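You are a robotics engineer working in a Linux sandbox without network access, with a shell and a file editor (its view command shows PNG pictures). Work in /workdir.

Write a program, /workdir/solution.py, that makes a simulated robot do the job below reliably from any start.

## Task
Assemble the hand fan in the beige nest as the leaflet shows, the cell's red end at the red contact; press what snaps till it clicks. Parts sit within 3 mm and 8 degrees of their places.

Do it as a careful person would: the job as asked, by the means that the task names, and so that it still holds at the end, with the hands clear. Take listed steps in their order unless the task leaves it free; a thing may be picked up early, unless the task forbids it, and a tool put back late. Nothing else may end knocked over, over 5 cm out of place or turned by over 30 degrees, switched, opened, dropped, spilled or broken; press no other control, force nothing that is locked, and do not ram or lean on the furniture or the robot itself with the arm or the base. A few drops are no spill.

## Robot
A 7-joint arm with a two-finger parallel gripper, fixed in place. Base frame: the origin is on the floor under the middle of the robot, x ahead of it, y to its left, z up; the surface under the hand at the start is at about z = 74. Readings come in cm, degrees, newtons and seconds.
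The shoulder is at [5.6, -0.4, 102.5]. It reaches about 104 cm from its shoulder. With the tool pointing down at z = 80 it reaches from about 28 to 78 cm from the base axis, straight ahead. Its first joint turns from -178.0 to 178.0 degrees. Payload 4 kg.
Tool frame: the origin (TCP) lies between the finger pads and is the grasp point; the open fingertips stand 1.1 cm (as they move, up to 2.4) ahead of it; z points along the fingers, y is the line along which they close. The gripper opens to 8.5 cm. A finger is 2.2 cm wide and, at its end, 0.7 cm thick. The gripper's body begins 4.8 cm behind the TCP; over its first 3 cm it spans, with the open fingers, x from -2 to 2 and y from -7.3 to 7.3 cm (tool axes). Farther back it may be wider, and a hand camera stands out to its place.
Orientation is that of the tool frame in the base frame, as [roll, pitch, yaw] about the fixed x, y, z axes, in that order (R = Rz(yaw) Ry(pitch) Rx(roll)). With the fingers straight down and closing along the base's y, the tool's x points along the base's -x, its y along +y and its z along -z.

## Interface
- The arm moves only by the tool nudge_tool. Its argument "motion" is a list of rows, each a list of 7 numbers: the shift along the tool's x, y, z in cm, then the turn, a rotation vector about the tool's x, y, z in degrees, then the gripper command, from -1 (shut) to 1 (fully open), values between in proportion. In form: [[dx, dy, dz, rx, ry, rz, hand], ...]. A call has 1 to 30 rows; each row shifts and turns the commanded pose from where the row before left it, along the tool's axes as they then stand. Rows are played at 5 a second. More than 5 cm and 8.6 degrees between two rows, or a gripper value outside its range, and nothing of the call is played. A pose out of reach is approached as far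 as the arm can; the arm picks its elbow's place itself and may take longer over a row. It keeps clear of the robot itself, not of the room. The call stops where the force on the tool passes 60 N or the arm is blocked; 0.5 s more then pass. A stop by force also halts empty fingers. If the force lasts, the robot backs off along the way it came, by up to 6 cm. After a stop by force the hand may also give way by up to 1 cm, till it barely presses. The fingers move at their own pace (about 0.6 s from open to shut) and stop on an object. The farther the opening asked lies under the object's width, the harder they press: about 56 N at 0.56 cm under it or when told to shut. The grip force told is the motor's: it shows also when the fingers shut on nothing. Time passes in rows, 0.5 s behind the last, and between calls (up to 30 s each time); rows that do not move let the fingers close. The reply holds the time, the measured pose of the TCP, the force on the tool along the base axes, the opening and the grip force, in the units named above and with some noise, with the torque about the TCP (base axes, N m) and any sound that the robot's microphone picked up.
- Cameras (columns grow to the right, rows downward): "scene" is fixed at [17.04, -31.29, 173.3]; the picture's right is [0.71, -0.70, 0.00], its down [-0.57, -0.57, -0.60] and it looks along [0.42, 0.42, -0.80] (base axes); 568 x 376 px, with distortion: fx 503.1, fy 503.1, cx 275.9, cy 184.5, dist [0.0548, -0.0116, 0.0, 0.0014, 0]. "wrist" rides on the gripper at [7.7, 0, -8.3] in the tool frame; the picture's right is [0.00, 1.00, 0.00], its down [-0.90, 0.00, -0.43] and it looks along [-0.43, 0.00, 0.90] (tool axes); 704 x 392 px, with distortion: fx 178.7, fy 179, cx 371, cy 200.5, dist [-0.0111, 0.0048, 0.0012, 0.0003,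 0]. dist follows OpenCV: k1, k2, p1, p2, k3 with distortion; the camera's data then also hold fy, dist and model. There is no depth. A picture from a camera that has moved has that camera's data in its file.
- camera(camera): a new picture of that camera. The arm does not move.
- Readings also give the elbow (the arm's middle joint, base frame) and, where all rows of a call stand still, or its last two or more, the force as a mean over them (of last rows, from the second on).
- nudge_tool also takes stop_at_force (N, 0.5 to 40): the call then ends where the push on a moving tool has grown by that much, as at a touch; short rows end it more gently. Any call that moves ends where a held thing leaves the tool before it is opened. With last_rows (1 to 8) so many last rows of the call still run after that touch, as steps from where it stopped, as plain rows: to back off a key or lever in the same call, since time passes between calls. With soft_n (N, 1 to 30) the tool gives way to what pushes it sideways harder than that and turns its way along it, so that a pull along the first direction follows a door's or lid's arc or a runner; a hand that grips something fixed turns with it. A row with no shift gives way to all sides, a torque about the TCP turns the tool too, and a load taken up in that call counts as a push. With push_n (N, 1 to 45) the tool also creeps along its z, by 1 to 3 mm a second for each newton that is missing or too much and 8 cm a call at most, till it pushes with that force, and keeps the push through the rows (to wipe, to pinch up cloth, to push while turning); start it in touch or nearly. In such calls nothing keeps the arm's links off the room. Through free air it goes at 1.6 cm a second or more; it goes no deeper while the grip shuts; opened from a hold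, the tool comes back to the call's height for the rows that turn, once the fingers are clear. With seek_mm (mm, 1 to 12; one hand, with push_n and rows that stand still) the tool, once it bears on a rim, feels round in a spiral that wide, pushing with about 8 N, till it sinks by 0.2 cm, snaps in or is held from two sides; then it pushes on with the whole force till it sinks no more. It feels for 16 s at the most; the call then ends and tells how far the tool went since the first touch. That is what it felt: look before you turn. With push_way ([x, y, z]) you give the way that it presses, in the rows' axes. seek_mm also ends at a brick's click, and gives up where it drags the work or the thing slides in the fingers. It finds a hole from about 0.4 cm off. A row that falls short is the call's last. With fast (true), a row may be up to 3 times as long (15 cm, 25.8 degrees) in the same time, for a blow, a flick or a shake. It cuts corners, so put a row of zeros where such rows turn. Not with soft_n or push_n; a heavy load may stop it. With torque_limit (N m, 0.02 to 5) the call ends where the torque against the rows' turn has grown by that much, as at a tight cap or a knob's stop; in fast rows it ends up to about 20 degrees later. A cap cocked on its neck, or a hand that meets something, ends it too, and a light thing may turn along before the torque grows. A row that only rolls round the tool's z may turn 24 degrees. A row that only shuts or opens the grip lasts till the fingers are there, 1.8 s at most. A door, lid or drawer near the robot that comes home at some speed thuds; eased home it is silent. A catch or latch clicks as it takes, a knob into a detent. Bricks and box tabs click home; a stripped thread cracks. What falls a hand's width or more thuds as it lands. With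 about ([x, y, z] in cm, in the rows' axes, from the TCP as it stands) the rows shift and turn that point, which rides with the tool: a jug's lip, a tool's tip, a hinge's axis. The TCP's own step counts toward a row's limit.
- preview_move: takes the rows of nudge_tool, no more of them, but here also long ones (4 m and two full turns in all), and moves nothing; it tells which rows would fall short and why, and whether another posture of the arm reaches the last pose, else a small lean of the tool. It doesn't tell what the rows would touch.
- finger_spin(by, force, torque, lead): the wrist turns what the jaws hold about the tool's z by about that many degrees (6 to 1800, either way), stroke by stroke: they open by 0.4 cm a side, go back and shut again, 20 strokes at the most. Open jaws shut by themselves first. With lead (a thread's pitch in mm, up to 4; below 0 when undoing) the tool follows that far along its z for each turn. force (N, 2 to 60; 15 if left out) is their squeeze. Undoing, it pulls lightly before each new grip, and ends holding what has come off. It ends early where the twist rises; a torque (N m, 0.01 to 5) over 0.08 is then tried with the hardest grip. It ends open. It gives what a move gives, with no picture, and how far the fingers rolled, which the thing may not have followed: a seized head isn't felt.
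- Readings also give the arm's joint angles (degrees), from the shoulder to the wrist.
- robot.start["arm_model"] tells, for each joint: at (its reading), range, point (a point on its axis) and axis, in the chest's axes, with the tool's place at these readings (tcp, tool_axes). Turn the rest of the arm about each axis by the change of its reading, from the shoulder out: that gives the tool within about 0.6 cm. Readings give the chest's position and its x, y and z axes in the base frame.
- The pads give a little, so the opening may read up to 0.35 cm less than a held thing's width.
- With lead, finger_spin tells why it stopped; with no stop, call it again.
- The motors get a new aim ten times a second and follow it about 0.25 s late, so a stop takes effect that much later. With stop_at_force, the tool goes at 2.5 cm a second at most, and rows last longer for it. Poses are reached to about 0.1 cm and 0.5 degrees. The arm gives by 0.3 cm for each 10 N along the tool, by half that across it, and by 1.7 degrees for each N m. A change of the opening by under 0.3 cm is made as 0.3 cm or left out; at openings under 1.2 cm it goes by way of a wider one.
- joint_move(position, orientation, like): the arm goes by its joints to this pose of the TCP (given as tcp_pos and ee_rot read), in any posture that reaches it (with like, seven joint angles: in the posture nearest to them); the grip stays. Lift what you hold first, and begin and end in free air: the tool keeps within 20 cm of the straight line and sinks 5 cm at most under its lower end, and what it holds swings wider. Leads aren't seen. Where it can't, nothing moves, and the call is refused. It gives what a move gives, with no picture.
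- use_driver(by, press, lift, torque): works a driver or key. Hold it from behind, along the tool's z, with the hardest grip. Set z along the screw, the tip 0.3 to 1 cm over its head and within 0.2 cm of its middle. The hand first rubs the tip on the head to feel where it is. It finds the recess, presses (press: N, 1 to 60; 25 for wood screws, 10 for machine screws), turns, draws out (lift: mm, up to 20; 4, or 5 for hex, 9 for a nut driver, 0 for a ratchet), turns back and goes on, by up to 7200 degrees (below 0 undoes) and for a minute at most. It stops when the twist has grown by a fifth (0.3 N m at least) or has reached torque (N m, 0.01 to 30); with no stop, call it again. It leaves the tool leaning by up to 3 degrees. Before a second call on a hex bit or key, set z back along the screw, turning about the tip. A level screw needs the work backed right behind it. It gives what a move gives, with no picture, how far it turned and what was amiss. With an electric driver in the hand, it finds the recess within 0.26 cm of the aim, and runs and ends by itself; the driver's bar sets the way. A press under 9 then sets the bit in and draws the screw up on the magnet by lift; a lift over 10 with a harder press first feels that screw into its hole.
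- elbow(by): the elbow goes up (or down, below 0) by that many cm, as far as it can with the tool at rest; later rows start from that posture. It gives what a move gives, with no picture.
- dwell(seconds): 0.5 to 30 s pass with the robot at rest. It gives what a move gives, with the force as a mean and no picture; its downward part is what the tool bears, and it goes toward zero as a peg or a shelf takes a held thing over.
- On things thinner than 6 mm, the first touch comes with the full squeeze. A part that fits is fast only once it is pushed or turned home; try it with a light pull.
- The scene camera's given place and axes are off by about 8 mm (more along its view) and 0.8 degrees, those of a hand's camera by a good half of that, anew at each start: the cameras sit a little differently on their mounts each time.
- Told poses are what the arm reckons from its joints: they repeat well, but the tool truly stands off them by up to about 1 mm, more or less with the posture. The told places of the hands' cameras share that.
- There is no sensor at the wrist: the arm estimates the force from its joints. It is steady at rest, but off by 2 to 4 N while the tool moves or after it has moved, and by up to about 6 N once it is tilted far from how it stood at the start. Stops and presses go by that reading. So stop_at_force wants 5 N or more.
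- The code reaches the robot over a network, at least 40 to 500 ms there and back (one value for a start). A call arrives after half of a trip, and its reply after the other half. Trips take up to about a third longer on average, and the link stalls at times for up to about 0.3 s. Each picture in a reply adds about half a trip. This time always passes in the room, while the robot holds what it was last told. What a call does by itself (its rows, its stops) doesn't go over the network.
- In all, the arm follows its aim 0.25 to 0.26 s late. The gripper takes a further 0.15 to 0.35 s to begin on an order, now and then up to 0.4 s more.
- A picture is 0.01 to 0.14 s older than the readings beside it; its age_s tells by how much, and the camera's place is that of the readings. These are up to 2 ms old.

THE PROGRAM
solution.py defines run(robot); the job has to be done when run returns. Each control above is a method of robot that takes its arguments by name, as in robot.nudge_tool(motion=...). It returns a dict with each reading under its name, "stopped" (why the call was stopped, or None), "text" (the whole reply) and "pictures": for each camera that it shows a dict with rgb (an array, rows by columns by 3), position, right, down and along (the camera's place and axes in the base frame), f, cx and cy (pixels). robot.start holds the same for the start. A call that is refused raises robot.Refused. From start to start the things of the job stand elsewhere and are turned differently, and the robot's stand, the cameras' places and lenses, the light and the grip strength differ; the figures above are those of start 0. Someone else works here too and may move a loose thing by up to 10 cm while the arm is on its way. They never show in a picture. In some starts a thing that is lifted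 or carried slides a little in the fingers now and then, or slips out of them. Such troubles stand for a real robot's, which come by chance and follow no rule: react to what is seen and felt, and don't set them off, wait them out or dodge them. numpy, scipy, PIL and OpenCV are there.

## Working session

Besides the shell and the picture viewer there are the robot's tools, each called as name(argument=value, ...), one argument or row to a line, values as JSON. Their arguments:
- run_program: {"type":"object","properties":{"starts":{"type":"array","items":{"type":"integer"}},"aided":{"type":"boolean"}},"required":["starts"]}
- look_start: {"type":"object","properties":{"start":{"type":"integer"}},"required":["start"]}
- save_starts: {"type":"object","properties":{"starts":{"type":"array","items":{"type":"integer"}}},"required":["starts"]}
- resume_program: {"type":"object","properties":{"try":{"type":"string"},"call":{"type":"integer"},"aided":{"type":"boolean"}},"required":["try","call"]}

Start 0 reads:
time_s: 0.0
tcp_pos: [45.93, 2.33, 108.98]
ee_rot: [-180.0, 0.0, 179.9]
contact_force: [0.0, 0.0, 0.0]
ft_torque: [0.0, 0.0, 0.0]
gripper_width: 8.53
grip_force: 0.1
joint angles: [-45.3, 37.0, -90.3, 83.1, 37.2, 95.6, 139.1]
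elbow: [22.61, -18.5, 136.5]
chest position: [-0.01, 0.0, 102.46]
chest axes: [[1.0, -0.0002, 0.0], [0.0002, 1.0, 0.0], [0.0, 0.0, 1.0]]
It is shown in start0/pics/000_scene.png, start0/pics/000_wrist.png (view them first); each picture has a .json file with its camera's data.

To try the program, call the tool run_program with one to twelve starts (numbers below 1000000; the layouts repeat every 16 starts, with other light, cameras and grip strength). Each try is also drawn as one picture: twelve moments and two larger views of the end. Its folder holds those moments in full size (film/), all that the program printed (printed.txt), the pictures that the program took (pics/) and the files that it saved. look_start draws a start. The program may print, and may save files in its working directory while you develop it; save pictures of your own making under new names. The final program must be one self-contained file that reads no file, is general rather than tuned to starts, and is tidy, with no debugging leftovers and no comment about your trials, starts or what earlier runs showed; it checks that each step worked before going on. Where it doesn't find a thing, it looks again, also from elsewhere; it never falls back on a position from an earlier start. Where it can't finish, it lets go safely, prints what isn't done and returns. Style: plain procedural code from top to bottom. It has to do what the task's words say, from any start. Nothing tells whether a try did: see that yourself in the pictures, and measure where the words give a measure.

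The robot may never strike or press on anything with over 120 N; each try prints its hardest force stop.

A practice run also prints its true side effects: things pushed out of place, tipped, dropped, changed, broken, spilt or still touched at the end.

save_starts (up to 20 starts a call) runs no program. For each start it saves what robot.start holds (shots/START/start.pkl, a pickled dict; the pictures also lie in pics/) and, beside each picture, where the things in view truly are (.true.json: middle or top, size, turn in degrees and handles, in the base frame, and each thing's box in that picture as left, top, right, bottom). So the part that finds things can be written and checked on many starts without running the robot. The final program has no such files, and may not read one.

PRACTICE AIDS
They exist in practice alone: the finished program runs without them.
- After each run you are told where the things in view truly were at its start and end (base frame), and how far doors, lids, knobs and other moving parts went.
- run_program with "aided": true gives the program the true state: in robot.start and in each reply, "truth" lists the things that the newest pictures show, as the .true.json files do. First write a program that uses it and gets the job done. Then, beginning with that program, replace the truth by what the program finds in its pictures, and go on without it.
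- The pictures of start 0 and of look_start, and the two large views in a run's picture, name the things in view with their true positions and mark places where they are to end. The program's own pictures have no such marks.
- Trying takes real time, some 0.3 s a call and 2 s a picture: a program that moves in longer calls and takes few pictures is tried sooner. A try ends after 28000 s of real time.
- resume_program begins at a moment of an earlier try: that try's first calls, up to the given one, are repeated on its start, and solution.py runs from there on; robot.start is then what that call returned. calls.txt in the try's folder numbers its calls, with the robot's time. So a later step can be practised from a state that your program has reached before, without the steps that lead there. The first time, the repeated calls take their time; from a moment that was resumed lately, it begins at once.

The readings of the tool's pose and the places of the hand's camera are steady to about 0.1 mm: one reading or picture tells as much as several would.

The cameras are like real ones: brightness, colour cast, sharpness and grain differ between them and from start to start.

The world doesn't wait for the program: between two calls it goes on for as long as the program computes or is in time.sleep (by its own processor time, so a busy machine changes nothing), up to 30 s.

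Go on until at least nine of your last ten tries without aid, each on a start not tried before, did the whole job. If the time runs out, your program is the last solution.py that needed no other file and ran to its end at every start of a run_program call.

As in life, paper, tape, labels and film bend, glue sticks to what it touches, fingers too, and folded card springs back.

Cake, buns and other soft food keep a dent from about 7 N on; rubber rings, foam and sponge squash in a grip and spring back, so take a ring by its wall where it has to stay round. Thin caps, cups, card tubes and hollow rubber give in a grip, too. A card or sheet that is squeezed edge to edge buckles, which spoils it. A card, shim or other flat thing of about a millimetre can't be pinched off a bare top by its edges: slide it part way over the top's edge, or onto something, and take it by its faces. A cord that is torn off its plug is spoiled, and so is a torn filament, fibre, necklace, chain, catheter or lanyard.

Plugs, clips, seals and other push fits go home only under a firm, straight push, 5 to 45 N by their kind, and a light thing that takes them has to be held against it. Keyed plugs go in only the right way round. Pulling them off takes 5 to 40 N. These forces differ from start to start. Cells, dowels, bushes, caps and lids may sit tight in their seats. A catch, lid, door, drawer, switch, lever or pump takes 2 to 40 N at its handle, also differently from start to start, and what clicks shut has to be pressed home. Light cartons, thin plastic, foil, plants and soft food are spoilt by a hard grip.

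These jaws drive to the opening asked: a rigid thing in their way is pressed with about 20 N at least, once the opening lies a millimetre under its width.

```bash
cd /workdir && ls -laR . | head -50 && cat start0/pics/*.json; nproc; python3 -V; pip list 2>/dev/null | head -50
```

```text
.:
total 16
drwxr-xr-x  4 agent agent 4096 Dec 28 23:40 .
drwxr-xr-x 22 root  root  4096 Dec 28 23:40 ..
drwxr-xr-x  2 agent agent 4096 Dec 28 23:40 pics
drwxr-xr-x  3 agent agent 4096 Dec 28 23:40 start0

./pics:
total 8
drwxr-xr-x 2 agent agent 4096 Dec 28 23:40 .
drwxr-xr-x 4 agent agent 4096 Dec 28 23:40 ..

./start0:
total 12
drwxr-xr-x 3 agent agent 4096 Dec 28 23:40 .
drwxr-xr-x 4 agent agent 4096 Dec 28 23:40 ..
drwxr-xr-x 2 agent agent 4096 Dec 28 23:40 pics

./start0/pics:
total 628
drwxr-xr-x 2 agent agent   4096 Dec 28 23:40 .
drwxr-xr-x 3 agent agent   4096 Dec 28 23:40 ..
-rw-r--r-- 1 agent agent    270 Jan  1  1970 000_scene.json
-rw-r--r-- 1 agent agent 306235 Jan  1  1970 000_scene.png
-rw-r--r-- 1 agent agent    268 Jan  1  1970 000_wrist.json
-rw-r--r-- 1 agent agent 318605 Jan  1  1970 000_wrist.png
{"position": [17.04, -31.29, 173.3], "right": [0.7098, -0.7044, 0.0], "down": [-0.5651, -0.5695, -0.597], "along": [0.4205, 0.4238, -0.8022], "f": 503.1, "cx": 275.9, "cy": 184.5, "fy": 503.1, "dist": [0.0548, -0.0116, 0.0, 0.0014, 0], "model": "radial", "age_s": 0.086}{"position": [38.24, 2.45, 117.36], "right": [-0.0002, 1.0, 0.0003], "down": [0.9027, -0.0, 0.4302], "along": [0.4302, 0.0004, -0.9027], "f": 178.7, "cx": 371.0, "cy": 200.5, "fy": 179.0, "dist": [-0.0111, 0.0048, 0.0012, 0.0003, 0], "model": "radial", "age_s": 0.044}2
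Python 3.13.15
```

View /workdir/start0/pics/000_scene.png

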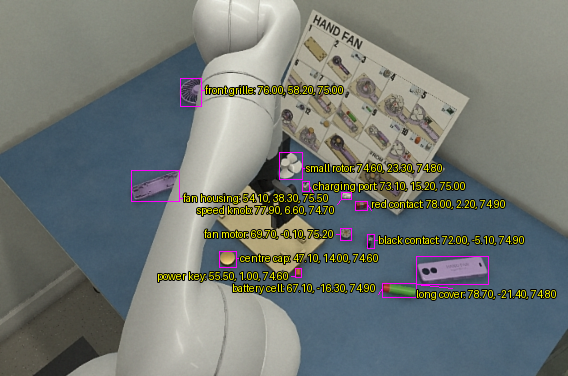

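View /workdir/start0/pics/000_wrist.png

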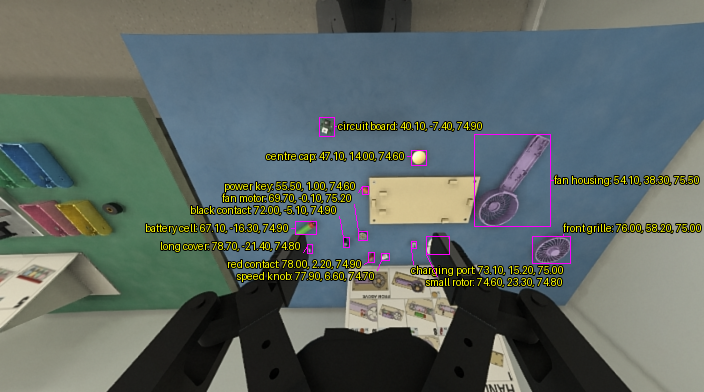

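save_starts(
  starts=[0,1,2,3,4,5,6,7,8,9,10,11,12,13,14,15],
)

```text
shots/0: start.pkl, pics/000_scene.true.json, pics/000_wrist.true.json
shots/1: start.pkl, pics/000_scene.true.json, pics/000_wrist.true.json
shots/2: start.pkl, pics/000_scene.true.json, pics/000_wrist.true.json
shots/3: start.pkl, pics/000_scene.true.json, pics/000_wrist.true.json
shots/4: start.pkl, pics/000_scene.true.json, pics/000_wrist.true.json
shots/5: start.pkl, pics/000_scene.true.json, pics/000_wrist.true.json
shots/6: start.pkl, pics/000_scene.true.json, pics/000_wrist.true.json
shots/7: start.pkl, pics/000_scene.true.json, pics/000_wrist.true.json
shots/8: start.pkl, pics/000_scene.true.json, pics/000_wrist.true.json
shots/9: start.pkl, pics/000_scene.true.json, pics/000_wrist.true.json
shots/10: start.pkl, pics/000_scene.true.json, pics/000_wrist.true.json
shots/11: start.pkl, pics/000_scene.true.json, pics/000_wrist.true.json
shots/12: start.pkl, pics/000_scene.true.json, pics/000_wrist.true.json
shots/13: start.pkl, pics/000_scene.true.json, pics/000_wrist.true.json
shots/14: start.pkl, pics/000_scene.true.json, pics/000_wrist.true.json
shots/15: start.pkl, pics/000_scene.true.json, pics/000_wrist.true.json
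```

look_start(
  start=1,
)

```text
time_s: 0.0
tcp_pos: [50.82, -19.33, 101.4]
ee_rot: [-180.0, 0.0, 180.0]
contact_force: [0.0, 0.0, 0.0]
ft_torque: [0.0, 0.0, 0.0]
gripper_width: 8.53
grip_force: 0.1
joint angles: [0.9, 28.8, 39.9, 79.9, -18.4, 77.8, -140.7]
elbow: [26.59, -0.4, 139.18]
chest position: [-0.01, 0.02, 102.48]
chest axes: [[1.0, -0.0002, 0.0], [0.0002, 1.0, 0.0], [0.0, 0.0, 1.0]]
pictures: runs/002_start1/pics/000_scene.png, runs/002_start1/pics/000_wrist.png
```

View /workdir/runs/002_start1/pics/000_scene.png

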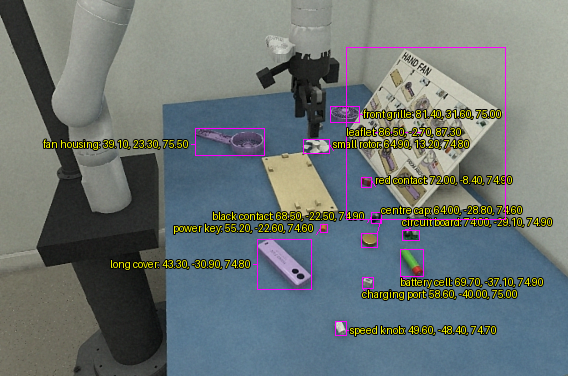

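View /workdir/runs/002_start1/pics/000_wrist.png

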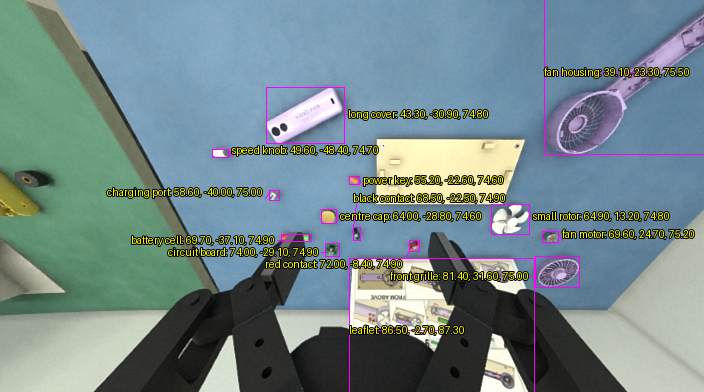

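```bash
cd /workdir && cat > tab.py <<'E'
import json,pickle,numpy as np
for s in range(16):
    T={}
    for c in('scene','wrist'):
        for t in json.load(open(f'shots/{s}/pics/000_{c}.true.json'))['things']: T[t['name']]=t
    d=pickle.load(open(f'shots/{s}/start.pkl','rb'))
    print('==',s,d['tcp_pos'],d['ee_rot'],d['joint angles'],d['chest position'],'scene',d['scene']['position'],d['scene']['rgb'].shape,d['scene']['f'],'wrist',d['wrist']['rgb'].shape,d['wrist']['f'],d['wrist']['cx'],d['wrist']['cy'])
    print('  '+'; '.join(f"{n[-7:]} {t['centre'][0]:.0f},{t['centre'][1]:.0f},{t['centre'][2]} y{t['yaw']:.0f}"+(f" t{t['tilt']}" if t['tilt'] else '') for n,t in T.items()))
E
python3 tab.py; python3 - <<'E'
import pickle,numpy as np,cv2
for c in('scene','wrist'):
  ims=[]
  for s in range(16):
    d=pickle.load(open(f'/workdir/shots/{s}/start.pkl','rb'))
    ims.append(cv2.resize(d[c]['rgb'][:,:,::-1],(500,320),interpolation=cv2.INTER_AREA))
  cv2.imwrite(f'/workdir/pics/all_{c}.png',np.vstack([np.hstack(ims[i*4:i*4+4]) for i in range(4)]))
E
```

```text
Traceback (most recent call last):
  File "/workdir/tab.py", line 7, in <module>
    print('==',s,d['tcp_pos'],d['ee_rot'],d['joint angles'],d['chest position'],'scene',d['scene']['position'],d['scene']['rgb'].shape,d['scene']['f'],'wrist',d['wrist']['rgb'].shape,d['wrist']['f'],d['wrist']['cx'],d['wrist']['cy'])
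                                                                                        ~^^^^^^^^^
KeyError: 'scene'
Traceback (most recent call last):
  File "<stdin>", line 6, in <module>
KeyError: 'scene'
```

View /workdir/pics/all_scene.png

```text
The path /workdir/pics/all_scene.png does not exist. Please provide a valid path.
```

```bash
cd /workdir && sed -i "s/d\['scene'\]/d['pictures']['scene']/g; s/d\['wrist'\]/d['pictures']['wrist']/g" tab.py && python3 tab.py; python3 - <<'E'
import pickle,numpy as np,cv2
for c in('scene','wrist'):
  ims=[]
  for s in range(16):
    d=pickle.load(open(f'/workdir/shots/{s}/start.pkl','rb'))['pictures']
    ims.append(cv2.resize(d[c]['rgb'][:,:,::-1],(500,320),interpolation=cv2.INTER_AREA))
  cv2.imwrite(f'/workdir/pics/all_{c}.png',np.vstack([np.hstack(ims[i*4:i*4+4]) for i in range(4)]))
E
```

```text
== 0 [45.93, 2.33, 108.98] [-180.0, 0.0, 179.9] [-45.3, 37.0, -90.3, 83.1, 37.2, 95.6, 139.1] [-0.01, 0.0, 102.46] scene [ 17.04 -31.29 173.3 ] (376, 568, 3) 503.1 wrist (392, 704, 3) 178.7 371.0 200.5
  housing 54,38,75.5 y161; t board 40,-7,74.9 y159; contact 78,2,74.9 y-122; contact 72,-5,74.9 y113; ry cell 67,-16,74.9 y-55; ng port 73,15,75.0 y93; n motor 70,-0,75.2 y57; l rotor 75,23,74.8 y-70;  grille 76,58,75.0 y-169; tre cap 47,14,74.6 y163; g cover 79,-21,74.8 y-37; ed knob 78,7,74.7 y117 t90; wer key 56,1,74.6 y-135 t90
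== 1 [50.82, -19.33, 101.4] [-180.0, 0.0, 180.0] [0.9, 28.8, 39.9, 79.9, -18.4, 77.8, -140.7] [-0.01, 0.02, 102.48] scene [ 29.23 -86.49 138.63] (376, 568, 3) 399.6 wrist (392, 704, 3) 178.7 371.0 200.5
  housing 39,23,75.5 y139; t board 74,-29,74.9 y167; contact 72,-8,74.9 y37; contact 68,-22,74.9 y112; ry cell 70,-37,74.9 y90; ng port 59,-40,75.0 y50; n motor 70,25,75.2 y29; l rotor 65,13,74.8 y162;  grille 81,32,75.0 y-56; tre cap 64,-29,74.6 y-139; g cover 43,-31,74.8 y114; ed knob 50,-48,74.7 y92 t90; wer key 55,-23,74.6 y-118 t90; leaflet 86,-3,87.3 y-90
== 2 [45.76, 29.37, 102.2] [179.9, 0.0, 180.0] [28.0, 27.3, -13.6, 76.0, 6.3, 77.3, 138.5] [0.01, 0.01, 102.47] scene [ 21.49 -48.75 169.04] (376, 568, 3) 452.3 wrist (392, 704, 3) 178.7 371.0 200.5
  housing 48,38,75.5 y-129; t board 66,-42,74.9 y-132; contact 71,2,74.9 y-5; contact 57,-15,74.9 y-35; ry cell 65,-15,74.9 y119; ng port 62,-35,75.0 y147; n motor 66,6,75.2 y-58; l rotor 69,22,74.8 y-102;  grille 82,37,75.0 y-52; tre cap 56,21,74.6 y45; g cover 48,-29,74.8 y-80; ed knob 72,-2,74.7 y-159 t90; wer key 59,-46,74.6 y-75 t90
== 3 [54.11, -5.64, 98.8] [-180.0, 0.1, -180.0] [18.3, 29.6, 40.3, 84.1, -19.5, 73.4, -156.1] [0.02, 0.01, 102.49] scene [ 24.6   14.74 188.06] (376, 568, 3) 496.5 wrist (392, 704, 3) 178.7 371.0 200.5
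  housing 49,53,75.5 y63; t board 69,12,74.9 y2; contact 56,-5,74.9 y7; contact 68,2,74.9 y72; ry cell 52,-18,74.9 y-139; ng port 58,-25,75.0 y66; n motor 44,20,75.2 y-38; l rotor 62,29,74.8 y-32;  grille 71,55,75.0 y48; tre cap 66,-3,74.6 y-173; g cover 70,-21,74.8 y102; ed knob 64,-32,74.7 y1 t90; wer key 46,-18,74.6 y29 t90; leaflet 87,12,87.3 y-89
== 4 [34.69, 38.52, 101.76] [179.9, 0.1, -180.0] [57.1, 24.6, 6.1, 80.2, -2.6, 75.2, 129.1] [-0.0, -0.01, 102.49] scene [ 18.31 -66.16 151.87] (376, 568, 3) 409.0 wrist (392, 704, 3) 178.7 371.0 200.5
  housing 41,26,75.5 y6; t board 52,-34,74.9 y-124; contact 63,2,74.9 y-29; contact 66,-7,74.9 y48; ry cell 74,-34,74.9 y-143; ng port 58,-11,75.0 y159; n motor 66,40,75.2 y60; l rotor 66,30,74.8 y97;  grille 77,52,75.0 y-19; tre cap 66,12,74.6 y-82; g cover 54,-18,74.8 y0; ed knob 43,-8,74.7 y93 t90; wer key 45,-32,74.6 y133 t90
== 5 [48.14, -11.43, 104.78] [-180.0, 0.1, 179.9] [11.3, 19.7, 38.1, 85.6, -12.3, 78.7, -152.6] [0.01, -0.01, 102.48] scene [ 36.19 -59.76 152.29] (376, 568, 3) 394.7 wrist (392, 704, 3) 178.7 371.0 200.5
  housing 65,42,75.5 y-89; t board 58,-32,74.9 y39; contact 72,-4,74.9 y-59; contact 73,-16,74.9 y1; ry cell 64,-10,74.9 y-165; ng port 82,-17,75.0 y-49; n motor 50,10,75.2 y-80; l rotor 50,40,74.8 y156;  grille 81,49,75.0 y129; tre cap 74,24,74.6 y69; g cover 52,-13,74.8 y70; ed knob 44,-22,74.7 y-15 t90; wer key 46,1,74.6 y-88 t90
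== 6 [52.5, 13.89, 108.32] [180.0, -0.1, -180.0] [-7.6, 29.9, -44.0, 67.7, 20.2, 89.9, 147.7] [0.02, 0.0, 102.5] scene [ 22.64 -62.47 153.93] (376, 568, 3) 411.5 wrist (392, 704, 3) 178.7 371.0 200.5
  housing 38,24,75.5 y128; t board 44,-36,74.9 y112; contact 63,-10,74.9 y88; contact 65,-5,74.9 y113; ry cell 72,-18,74.9 y-21; ng port 51,-23,75.0 y-38; n motor 60,40,75.2 y38; l rotor 63,25,74.8 y43;  grille 71,53,75.0 y-19; tre cap 53,-12,74.6 y-85; g cover 41,-3,74.8 y-60; ed knob 44,-14,74.7 y-25 t90; wer key 41,-24,74.6 y107 t90; leaflet 87,6,87.3 y-90
== 7 [45.39, 7.34, 106.13] [-180.0, 0.0, -180.0] [-33.5, 24.2, -65.0, 87.6, 22.0, 82.2, 147.5] [0.01, -0.0, 102.49] scene [  5.2  -53.6  170.89] (376, 568, 3) 503.1 wrist (392, 704, 3) 178.7 371.0 200.5
  housing 40,8,75.5 y-140; t board 77,-49,74.9 y-116; contact 64,-11,74.9 y-99; contact 71,-35,74.9 y89; ry cell 67,-22,74.9 y43; ng port 48,-32,75.0 y138; n motor 70,2,75.2 y-103; l rotor 68,16,74.8 y-117;  grille 59,31,75.0 y-104; tre cap 70,-5,74.6 y108; g cover 64,-36,74.8 y-107; ed knob 39,-11,74.7 y-130 t90; wer key 41,-23,74.6 y99 t90
== 8 [51.2, 17.66, 101.14] [180.0, 0.0, 180.0] [-0.6, 30.1, -36.3, 78.8, 17.8, 76.8, 144.0] [-0.0, -0.01, 102.49] scene [ 20.1  -59.71 142.03] (376, 568, 3) 467.4 wrist (392, 704, 3) 178.7 371.0 200.5
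  housing 61,40,75.5 y97; t board 41,-7,74.9 y176; contact 76,-1,74.9 y-176; contact 77,-6,74.9 y-80; ry cell 72,-25,74.9 y103; ng port 70,-16,75.0 y-53; n motor 48,0,75.2 y-71; l rotor 87,34,74.8 y42;  grille 76,51,75.0 y162; tre cap 54,-8,74.6 y72; g cover 51,-24,74.8 y-142; ed knob 66,-22,74.7 y-143 t90; wer key 82,-29,74.6 y109 t90
== 9 [49.39, -9.73, 98.36] [-180.0, -0.1, 179.9] [17.2, 25.3, 44.2, 92.4, -18.5, 69.9, -149.3] [-0.0, -0.01, 102.47] scene [ 10.94 -55.69 137.93] (376, 568, 3) 402.8 wrist (392, 704, 3) 178.7 371.0 200.5
  housing 40,14,75.5 y-79; t board 80,-21,74.9 y74; contact 63,8,74.9 y-115; contact 61,-7,74.9 y14; ry cell 44,-4,74.9 y-136; ng port 56,-25,75.0 y-77; n motor 55,49,75.2 y-1; l rotor 57,38,74.8 y-57;  grille 85,46,75.0 y-56; tre cap 44,41,74.6 y-9; g cover 39,-18,74.8 y-160; ed knob 61,-23,74.7 y-147 t90; wer key 48,-9,74.6 y-168 t90; leaflet 84,4,87.3 y-85
== 10 [41.72, -23.16, 109.08] [180.0, 0.1, 180.0] [-13.1, 16.0, 27.7, 80.7, -7.4, 85.0, -139.5] [0.0, 0.0, 102.47] scene [ 17.1  -54.68 159.02] (376, 568, 3) 379.6 wrist (392, 704, 3) 178.7 371.0 200.5
  housing 43,29,75.5 y84; t board 70,-35,74.9 y172; contact 72,-12,74.9 y-45; contact 63,-12,74.9 y-148; ry cell 59,-42,74.9 y95; ng port 40,-20,75.0 y41; n motor 63,-31,75.2 y73; l rotor 56,13,74.8 y-80;  grille 88,16,75.0 y-82; tre cap 71,16,74.6 y-31; g cover 43,-38,74.8 y-67; ed knob 68,-28,74.7 y-115 t90; wer key 68,-3,74.6 y12 t90
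== 11 [41.88, 18.41, 104.97] [-180.0, 0.0, -180.0] [0.2, 16.8, -35.9, 89.4, 10.0, 77.0, 142.8] [-0.0, 0.02, 102.48] scene [ 10.24 -41.19 136.4 ] (376, 568, 3) 503.1 wrist (392, 704, 3) 178.7 371.0 200.5
  housing 56,48,75.5 y76; t board 70,-12,74.9 y-177; contact 74,10,74.9 y-7; contact 69,4,74.9 y-32; ry cell 46,4,74.9 y-78; ng port 53,-9,75.0 y77; n motor 67,52,75.2 y-11; l rotor 70,40,74.8 y-76;  grille 80,59,75.0 y28; tre cap 44,18,74.6 y143; g cover 56,-2,74.8 y6; ed knob 79,1,74.7 y-65 t90; wer key 74,-5,74.6 y-48 t90
== 12 [48.75, -24.02, 105.04] [179.9, 0.0, 180.0] [-8.8, 27.1, 34.6, 74.0, -15.1, 83.5, -137.9] [0.0, -0.0, 102.49] scene [ 27.66   3.16 189.66] (376, 568, 3) 478.9 wrist (392, 704, 3) 178.7 371.0 200.5
  housing 40,32,75.5 y35; t board 62,-6,74.9 y-178; contact 67,-2,74.9 y-48; contact 70,-2,74.9 y-121; ry cell 64,-14,74.9 y91; ng port 80,-28,75.0 y-74; n motor 64,4,75.2 y-31; l rotor 64,31,74.8 y-76;  grille 66,47,75.0 y-121; tre cap 71,15,74.6 y11; g cover 41,-10,74.8 y139; ed knob 51,-8,74.7 y-22 t90; wer key 62,13,74.6 y131 t90
== 13 [41.81, 13.72, 108.03] [-180.0, 0.0, 180.0] [-21.6, 17.5, -57.1, 87.7, 14.7, 82.8, 143.9] [-0.0, 0.0, 102.49] scene [ -5.8  -64.02 148.13] (376, 568, 3) 503.1 wrist (392, 704, 3) 178.7 371.0 200.5
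  housing 43,28,75.5 y-72; t board 62,-52,74.9 y157; contact 77,-10,74.9 y-28; contact 69,-15,74.9 y103; ry cell 65,-29,74.9 y120; ng port 74,-27,75.0 y-84; n motor 67,-10,75.2 y29; l rotor 65,16,74.8 y143;  grille 72,41,75.0 y-142; tre cap 74,-21,74.6 y-57; g cover 47,-21,74.8 y-88; ed knob 45,-10,74.7 y90 t90; wer key 58,-44,74.6 y42 t90
== 14 [27.69, 36.68, 104.27] [-179.9, 0.0, 180.0] [58.8, 16.8, -0.5, 87.1, 0.2, 76.2, 120.7] [-0.01, -0.01, 102.48] scene [ 27.62 -53.17 153.05] (376, 568, 3) 403.6 wrist (392, 704, 3) 178.7 371.0 200.5
  housing 42,42,75.5 y143; t board 74,-3,74.9 y-170; contact 71,4,74.9 y40; contact 75,8,74.9 y101; ry cell 64,-10,74.9 y-79; ng port 44,-21,75.0 y97; n motor 43,27,75.2 y11; l rotor 62,36,74.8 y-179;  grille 80,44,75.0 y-52; tre cap 71,15,74.6 y-174; g cover 47,1,74.8 y-85; ed knob 69,-16,74.7 y98 t90; wer key 58,-27,74.6 y-165 t90
== 15 [44.13, -25.52, 99.52] [-180.0, -0.1, 179.9] [-18.2, 23.5, 23.1, 87.7, -9.6, 70.8, -137.3] [0.01, 0.03, 102.49] scene [ 27.42 -98.81 107.16] (376, 568, 3) 503.1 wrist (392, 704, 3) 178.7 371.0 200.5
  housing 40,31,75.5 y-126; t board 66,10,74.9 y102; contact 62,-6,74.9 y-144; contact 61,-18,74.9 y-94; ry cell 41,-16,74.9 y132; ng port 64,2,75.0 y165; n motor 78,44,75.2 y-93; l rotor 68,19,74.8 y25;  grille 69,35,75.0 y-83; tre cap 43,-3,74.6 y-61; g cover 63,-45,74.8 y6; ed knob 56,-30,74.7 y45 t90; wer key 56,-24,74.6 y-139 t90
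```

View /workdir/pics/all_scene.png

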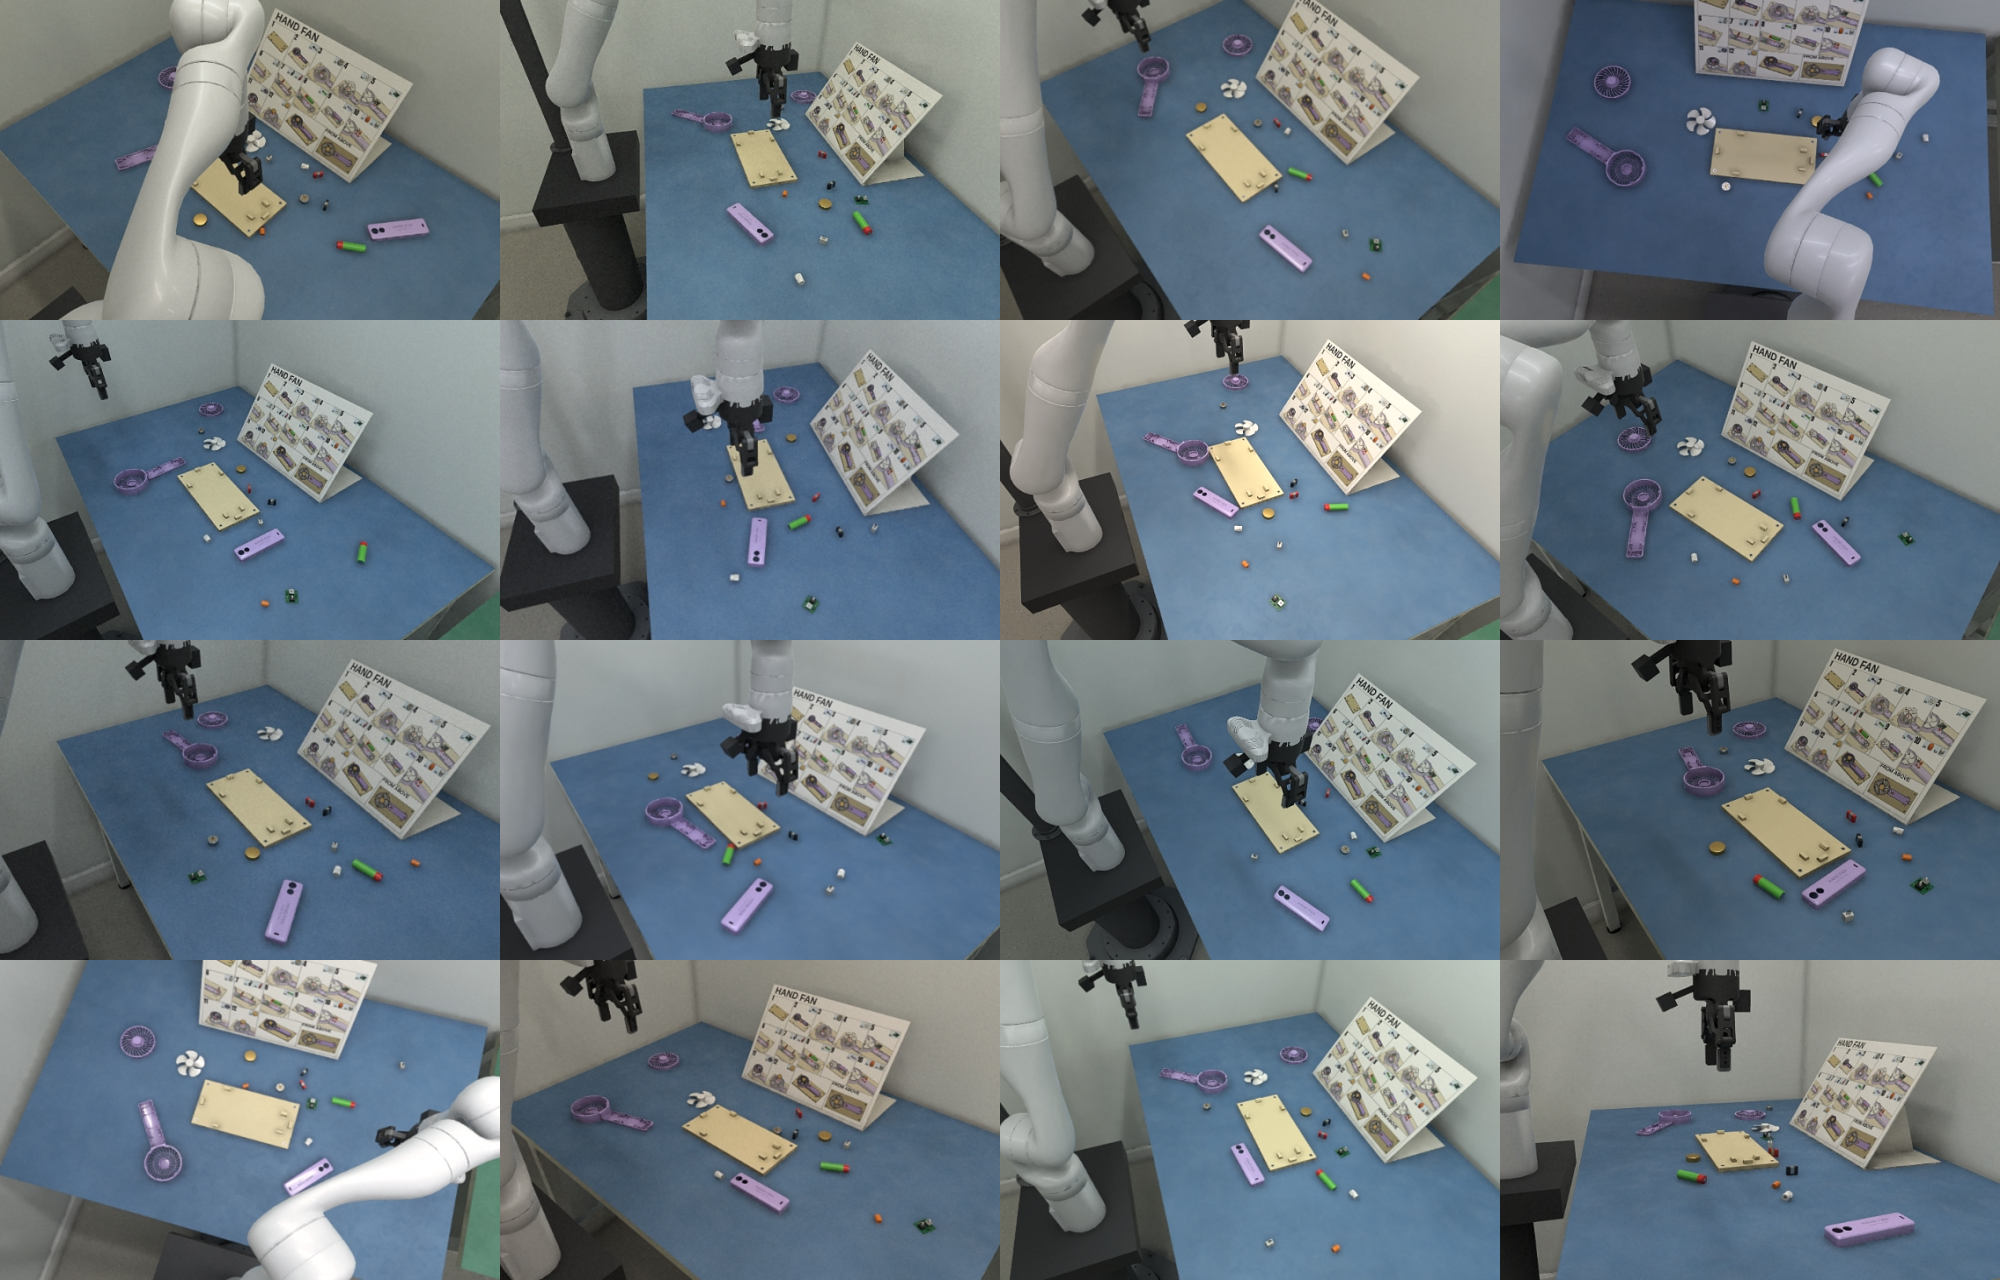

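```bash
cd /workdir && grep -o '{"name": "leaflet"[^}]*}' -h shots/*/pics/*.true.json; mkdir -p dev && cat > dev/base.py <<'E'
import time, pickle
import numpy as np, cv2
from scipy.spatial.transform import Rotation as Rot
S = {}
def pose():
    r = S['r']
    return np.array(r['tcp_pos'], float), Rot.from_euler('xyz', r['ee_rot'], degrees=True).as_matrix()
def down(yaw):
    return Rot.from_euler('xyz', [180, 0, 180 + yaw], degrees=True).as_matrix()
def rows_to(p0, R0, p1, R1, g, step=4.5, turn=8.0):
    rv = Rot.from_matrix(R0.T @ R1).as_rotvec()
    n = max(1, int(np.ceil(max(np.linalg.norm(p1 - p0) / step, np.degrees(np.linalg.norm(rv)) / turn))))
    rows = []
    for i in range(n):
        Ri = R0 @ Rot.from_rotvec(rv * i / n).as_matrix()
        rows.append([*(Ri.T @ (p1 - p0) / n), *np.degrees(rv / n), g])
    return [[float(v) for v in r] for r in rows]
def goto(p, R, g=None, **kw):
    if g is not None: S['g'] = g
    p0, R0 = pose()
    rows = rows_to(p0, R0, np.array(p, float), R, S['g'], kw.pop('step', 4.5))
    for i in range(0, len(rows), 30):
        S['r'] = S['robot'].nudge_tool(motion=rows[i:i + 30], **kw)
    return S['r']
def snap(name, cam='wrist'):
    r = S['robot'].camera(camera=cam)
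    pickle.dump((r, S['r']), open(name + '.pkl', 'wb'))
    return r
def begin(robot):
    S.update(robot=robot, r=robot.start, g=1.0)
E
cat > dev/e1.py <<'E'
def run(robot):
    begin(robot)
    t=time.time()
    r=goto([55,-3,100],down(0),-1)
    print(r['text'], r.keys(), r['pictures'].keys(), time.time()-t)
    t=time.time()
    r=snap('a0'); print(r['text'], r.keys(), time.time()-t)
    R=Rot.from_euler('y',-30,degrees=True).as_matrix()@down(0)
    for i,y in enumerate([-13,-3,7]):
        r=goto([68,y,97],R); print(r['text'])
        snap(f'a{i+1}')
    snap('s','scene')
E
cat dev/base.py dev/e1.py > solution.py
```

```text
{"name": "leaflet", "centre": [86.5, -2.7, 87.3], "size": [42.0, 19.3, 26.5], "yaw": -90.0, "tilt": 0, "foot_top_z": [74.0, 100.5], "box": [346, 47, 505, 219]}
{"name": "leaflet", "centre": [86.5, -2.7, 87.3], "size": [42.0, 19.3, 26.5], "yaw": -90.0, "tilt": 0, "foot_top_z": [74.0, 100.5], "box": [349, 258, 534, 405]}
{"name": "leaflet", "centre": [86.7, 11.7, 87.3], "size": [42.0, 19.3, 26.5], "yaw": -89.0, "tilt": 0, "foot_top_z": [74.0, 100.5], "box": [220, -8, 422, 102]}
{"name": "leaflet", "centre": [86.7, 11.7, 87.3], "size": [42.0, 19.3, 26.5], "yaw": -89.0, "tilt": 0, "foot_top_z": [74.0, 100.5], "box": [355, 256, 573, 406]}
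{"name": "leaflet", "centre": [86.7, 6.0, 87.3], "size": [42.0, 19.3, 26.5], "yaw": -90.0, "tilt": 0, "foot_top_z": [74.0, 100.5], "box": [317, 21, 481, 207]}
{"name": "leaflet", "centre": [86.7, 6.0, 87.3], "size": [42.0, 19.3, 26.5], "yaw": -90.0, "tilt": 0, "foot_top_z": [74.0, 100.5], "box": [256, 240, 438, 393]}
{"name": "leaflet", "centre": [84.2, 4.4, 87.3], "size": [42.0, 19.3, 26.5], "yaw": -85.0, "tilt": 0, "foot_top_z": [74.0, 100.5], "box": [292, 53, 485, 231]}
{"name": "leaflet", "centre": [84.2, 4.4, 87.3], "size": [42.0, 19.3, 26.5], "yaw": -85.0, "tilt": 0, "foot_top_z": [74.0, 100.5], "box": [340, 262, 539, 405]}
```

run_program(
  starts=[1],
  aided=true,
)

```text
start 1: the program ran to its end; ended at 12 s after 9 calls; force stops 0; side effects: none; picture: runs/003_start1/film.png
truly, at the start (base frame, cm): fan housing middle [39.1, 23.3, 75.5], turned 139.0 degrees; circuit board middle [74.0, -29.1, 74.9], turned 167.0 degrees; red contact middle [72.0, -8.4, 74.9], turned 37.0 degrees; black contact middle [68.5, -22.5, 74.9], turned 112.0 degrees; battery cell middle [69.7, -37.1, 74.9], turned 90.0 degrees; charging port middle [58.6, -40.0, 75.0], turned 50.0 degrees; fan motor middle [69.6, 24.7, 75.2], turned 29.0 degrees; small rotor middle [64.9, 13.2, 74.8], turned 162.0 degrees; front grille middle [81.4, 31.6, 75.0], turned -56.0 degrees; centre cap middle [64.0, -28.8, 74.6], turned -139.0 degrees; long cover middle [43.3, -30.9, 74.8], turned 114.0 degrees; speed knob middle [49.6, -48.4, 74.7], turned 92.0 degrees; power key middle [55.2, -22.6, 74.6], turned -118.0 degrees; leaflet middle [86.5, -2.7, 87.3], turned -90.0 degrees
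truly, at the end (base frame, cm): fan housing middle [39.1, 23.3, 75.5], turned 139.0 degrees; circuit board middle [74.0, -29.1, 74.9], turned 167.0 degrees; red contact middle [72.0, -8.4, 74.9], turned 37.0 degrees; black contact middle [68.5, -22.5, 74.9], turned 112.0 degrees; battery cell middle [69.7, -37.1, 74.9], turned 90.0 degrees; charging port middle [58.6, -40.0, 75.0], turned 50.0 degrees; fan motor middle [69.6, 24.7, 75.2], turned 29.0 degrees; small rotor middle [64.9, 13.2, 74.8], turned 162.0 degrees; front grille middle [81.4, 31.6, 75.0], turned -56.0 degrees; centre cap middle [64.0, -28.8, 74.6], turned -139.0 degrees; long cover middle [43.3, -30.9, 74.8], turned 114.0 degrees; speed knob middle [49.6, -48.4, 74.7], turned 92.0 degrees; power key middle [55.2, -22.6, 74.6], turned -118.0 degrees; leaflet middle [86.5, -2.7, 87.3], turned -90.0 degrees
time_s: 2.3
tcp_pos: [54.94, -3.01, 99.95]
ee_rot: [179.9, 0.1, 179.8]
contact_force: [-2.2, -1.2, 1.4]
ft_torque: [0.13, -0.4, 0.04]
gripper_width: 0.0
grip_force: 40.6
joint angles: [19.9, 29.4, 38.5, 81.3, -18.5, 75.5, -160.6]
elbow: [25.99, 6.49, 138.9]
joints allow a turn about the tool's z of: [50.0, -360.0]
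chest position: [-0.01, 0.02, 102.48]
chest axes: [[1.0, 0.0, 0.0], [0.0, 1.0, 0.0], [0.0, 0.0, 1.0]] dict_keys(['stopped', 'text', 'time_s', 'tcp_pos', 'ee_rot', 'contact_force', 'ft_torque', 'gripper_width', 'grip_force', 'joint angles', 'elbow', "joints allow a turn about the tool's z of", 'chest position', 'chest axes', 'truth', 'pictures']) dict_keys([]) 1.0438008308410645
taken dict_keys(['stopped', 'text', 'taken', 'truth', 'pictures']) 0.681098222732544
time_s: 5.3
tcp_pos: [68.12, -12.9, 97.03]
ee_rot: [-179.9, 30.1, -179.7]
contact_force: [-0.3, -0.7, 0.3]
ft_torque: [0.08, 0.15, -0.01]
gripper_width: 0.0
grip_force: 41.1
joint angles: [2.7, 31.2, 28.7, 90.1, -39.9, 38.6, -134.3]
elbow: [28.09, 0.4, 138.29]
joints allow a turn about the tool's z of: [50.0, -360.0]
chest position: [-0.01, 0.02, 102.48]
chest axes: [[1.0, 0.0, 0.0], [0.0, 1.0, 0.0], [0.0, 0.0, 1.0]]
time_s: 8.2
tcp_pos: [67.98, -3.07, 96.97]
ee_rot: [180.0, 29.8, 179.9]
contact_force: [-1.0, -0.4, 2.2]
ft_torque: [-0.16, 0.11, -0.04]
gripper_width: 0.0
grip_force: 40.4
joint angles: [17.9, 29.9, 33.2, 93.6, -35.6, 35.0, -147.7]
elbow: [26.51, 5.89, 138.81]
joints allow a turn about the tool's z of: [50.0, -360.0]
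chest position: [-0.01, 0.02, 102.48]
chest axes: [[1.0, 0.0, 0.0], [0.0, 1.0, 0.0], [0.0, 0.0, 1.0]]
time_s: 10.5
tcp_pos: [68.0, 6.95, 97.04]
ee_rot: [180.0, 29.8, 179.9]
contact_force: [-0.4, -0.8, 3.2]
ft_torque: [0.17, 0.2, -0.15]
gripper_width: 0.0
grip_force: 40.7
joint angles: [33.6, 31.5, 39.1, 92.8, -31.3, 34.5, -162.3]
elbow: [24.99, 11.81, 138.1]
joints allow a turn about the tool's z of: [40.0, -360.0]
chest position: [-0.01, 0.02, 102.48]
chest axes: [[1.0, 0.0001, 0.0], [-0.0001, 1.0, 0.0], [0.0, 0.0, 1.0]]
```

```bash
cd /workdir && ls -R runs/003_start1 | head -60; cat runs/003_start1/calls.txt | cut -c1-200
```

```text
runs/003_start1:
a0.pkl
a1.pkl
a2.pkl
a3.pkl
calls.txt
film
film.png
pics
printed.txt
s.pkl
solution.py

runs/003_start1/film:
00_0s.png
01_0s.png
02_5s.png
03_5s.png
04_5s.png
05_11s.png
06_11s.png
07_12s.png
08_12s.png
09_12s.png
10_12s.png
11_12s.png

runs/003_start1/pics:
000_scene.json
000_scene.png
000_wrist.json
000_wrist.png
002_wrist.json
002_wrist.png
005_wrist.json
005_wrist.png
007_wrist.json
007_wrist.png
010_wrist.json
010_wrist.png
011_scene.json
011_scene.png
1 2.3 s nudge_tool
2 2.7 s camera
3 5.3 s nudge_tool
4 5.6 s camera
5 8.2 s nudge_tool
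6 8.7 s camera
7 10.5 s nudge_tool
8 10.9 s camera
9 11.5 s camera
```

View /workdir/runs/003_start1/film.png

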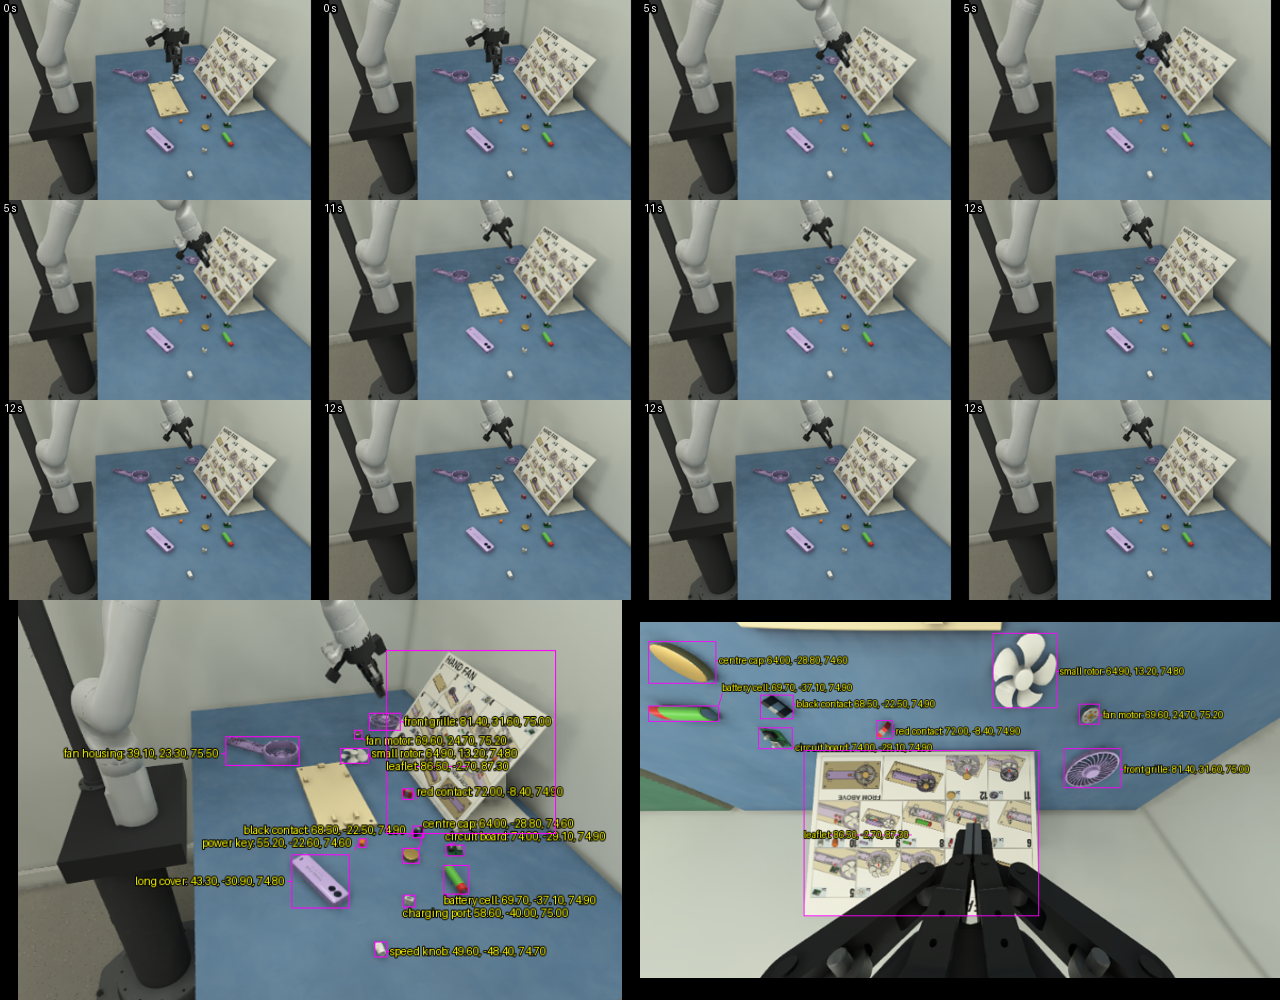

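```bash
cd /workdir && cat > dev/u.py <<'E'
import pickle,numpy as np,cv2,json,glob
from scipy.spatial.transform import Rotation as Rot
def proj(p,X):
    d=np.asarray(X,float)-p['position']
    z=d@p['along']; x=d@p['right']/z; y=d@p['down']/z
    k1,k2,p1,p2,k3=p['dist']; r2=x*x+y*y; f=1+r2*(k1+r2*(k2+r2*k3))
    u=(x*f+2*p1*x*y+p2*(r2+2*x*x))*p['f']+p['cx']; v=(y*f+p1*(r2+2*y*y)+2*p2*x*y)*p['fy']+p['cy']
    u=np.where((z>0.5)&(r2<8),u,-1e4)
    return np.stack([u,v],-1)
def rect(p,o,ex,ey,w,h,ppc,interp=cv2.INTER_CUBIC):
    gx,gy=np.meshgrid((np.arange(int(w*ppc))+.5)/ppc-w/2,(np.arange(int(h*ppc))+.5)/ppc-h/2)
    X=np.asarray(o,float)+gx[...,None]*np.asarray(ex,float)+gy[...,None]*np.asarray(ey,float)
    uv=proj(p,X).astype(np.float32)
    return cv2.remap(np.ascontiguousarray(p['rgb']),uv[...,0],uv[...,1],interp)
def save(n,im): cv2.imwrite('/workdir/pics/'+n+'.png',np.ascontiguousarray(im[...,::-1]) if im.ndim==3 else im)
def load(f,cam='wrist'):
    r,m=pickle.load(open(f,'rb')); p=r['pictures'][cam]; return p,r,m
E
python3 - <<'E'
import sys; sys.path.insert(0,'/workdir/dev')
from u import *
ims=[]
for i in (1,2,3):
    p,r,m=load(f'/workdir/runs/003_start1/a{i}.pkl')
    a=np.radians(54)
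    ims.append(rect(p,[86.5,-2.7,87.3],[0,-1,0],[-np.cos(a),0,-np.sin(a)],48,38,14))
print({k:v for k,v in p.items() if k!='rgb'}, r['truth'])
save('t',np.hstack(ims))
E
```

```text
{'position': array([ 57.11,   7.07, 100.48]), 'right': array([ 1.7e-03,  1.0e+00, -1.0e-04]), 'down': array([ 0.5683, -0.0009,  0.8228]), 'along': array([ 0.8228, -0.0015, -0.5683]), 'f': 178.7, 'cx': 371.0, 'cy': 200.5, 'fy': 179.0, 'dist': array([-0.0111,  0.0048,  0.0012,  0.0003,  0.    ]), 'model': 'radial', 'age_s': 0.104} [{'name': 'fan housing', 'centre': [39.1, 23.3, 75.5], 'size': [24.0, 10.0, 3.0], 'yaw': 139.0, 'tilt': 0, 'foot_top_z': [74.0, 77.0]}, {'name': 'circuit board', 'centre': [74.0, -29.1, 74.9], 'size': [3.2, 2.9, 1.8], 'yaw': 167.0, 'tilt': 0, 'foot_top_z': [74.0, 75.8]}, {'name': 'red contact', 'centre': [72.0, -8.4, 74.9], 'size': [0.7, 2.4, 1.9], 'yaw': 37.0, 'tilt': 0, 'foot_top_z': [74.0, 75.9]}, {'name': 'black contact', 'centre': [68.5, -22.5, 74.9], 'size': [0.7, 2.4, 1.9], 'yaw': 112.0, 'tilt': 0, 'foot_top_z': [74.0, 75.9]}, {'name': 'battery cell', 'centre': [69.7, -37.1, 74.9], 'size': [6.5, 1.8, 1.8], 'yaw': 90.0, 'tilt': 0, 'foot_top_z': [74.0, 75.8]}, {'name': 'charging port', 'centre': [58.6, -40.0, 75.0], 'size': [1.0, 1.6, 2.1], 'yaw': 50.0, 'tilt': 0, 'foot_top_z': [74.0, 76.1]}, {'name': 'fan motor', 'centre': [69.6, 24.7, 75.2], 'size': [2.4, 2.4, 2.3], 'yaw': 29.0, 'tilt': 0, 'foot_top_z': [74.0, 76.3]}, {'name': 'small rotor', 'centre': [64.9, 13.2, 74.8], 'size': [8.0, 7.9, 1.7], 'yaw': 162.0, 'tilt': 0, 'foot_top_z': [74.0, 75.7]}, {'name': 'front grille', 'centre': [81.4, 31.6, 75.0], 'size': [10.0, 10.0, 2.1], 'yaw': -56.0, 'tilt': 0, 'foot_top_z': [74.0, 76.1]}, {'name': 'centre cap', 'centre': [64.0, -28.8, 74.6], 'size': [3.3, 3.3, 1.2],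 'yaw': -139.0, 'tilt': 0, 'foot_top_z': [74.0, 75.1]}, {'name': 'long cover', 'centre': [43.3, -30.9, 74.8], 'size': [13.9, 4.0, 1.7], 'yaw': 114.0, 'tilt': 0, 'foot_top_z': [74.0, 75.7]}, {'name': 'speed knob', 'centre': [49.6, -48.4, 74.7], 'size': [1.4, 1.4, 2.0], 'yaw': 92.0, 'tilt': 90, 'foot_top_z': [74.0, 75.4]}, {'name': 'power key', 'centre': [55.2, -22.6, 74.6], 'size': [1.2, 1.2, 1.6], 'yaw': -118.0, 'tilt': 90, 'foot_top_z': [74.0, 75.2]}, {'name': 'leaflet', 'centre': [86.5, -2.7, 87.3], 'size': [42.0, 19.3, 26.5], 'yaw': -90.0, 'tilt': 0, 'foot_top_z': [74.0, 100.5]}]
```

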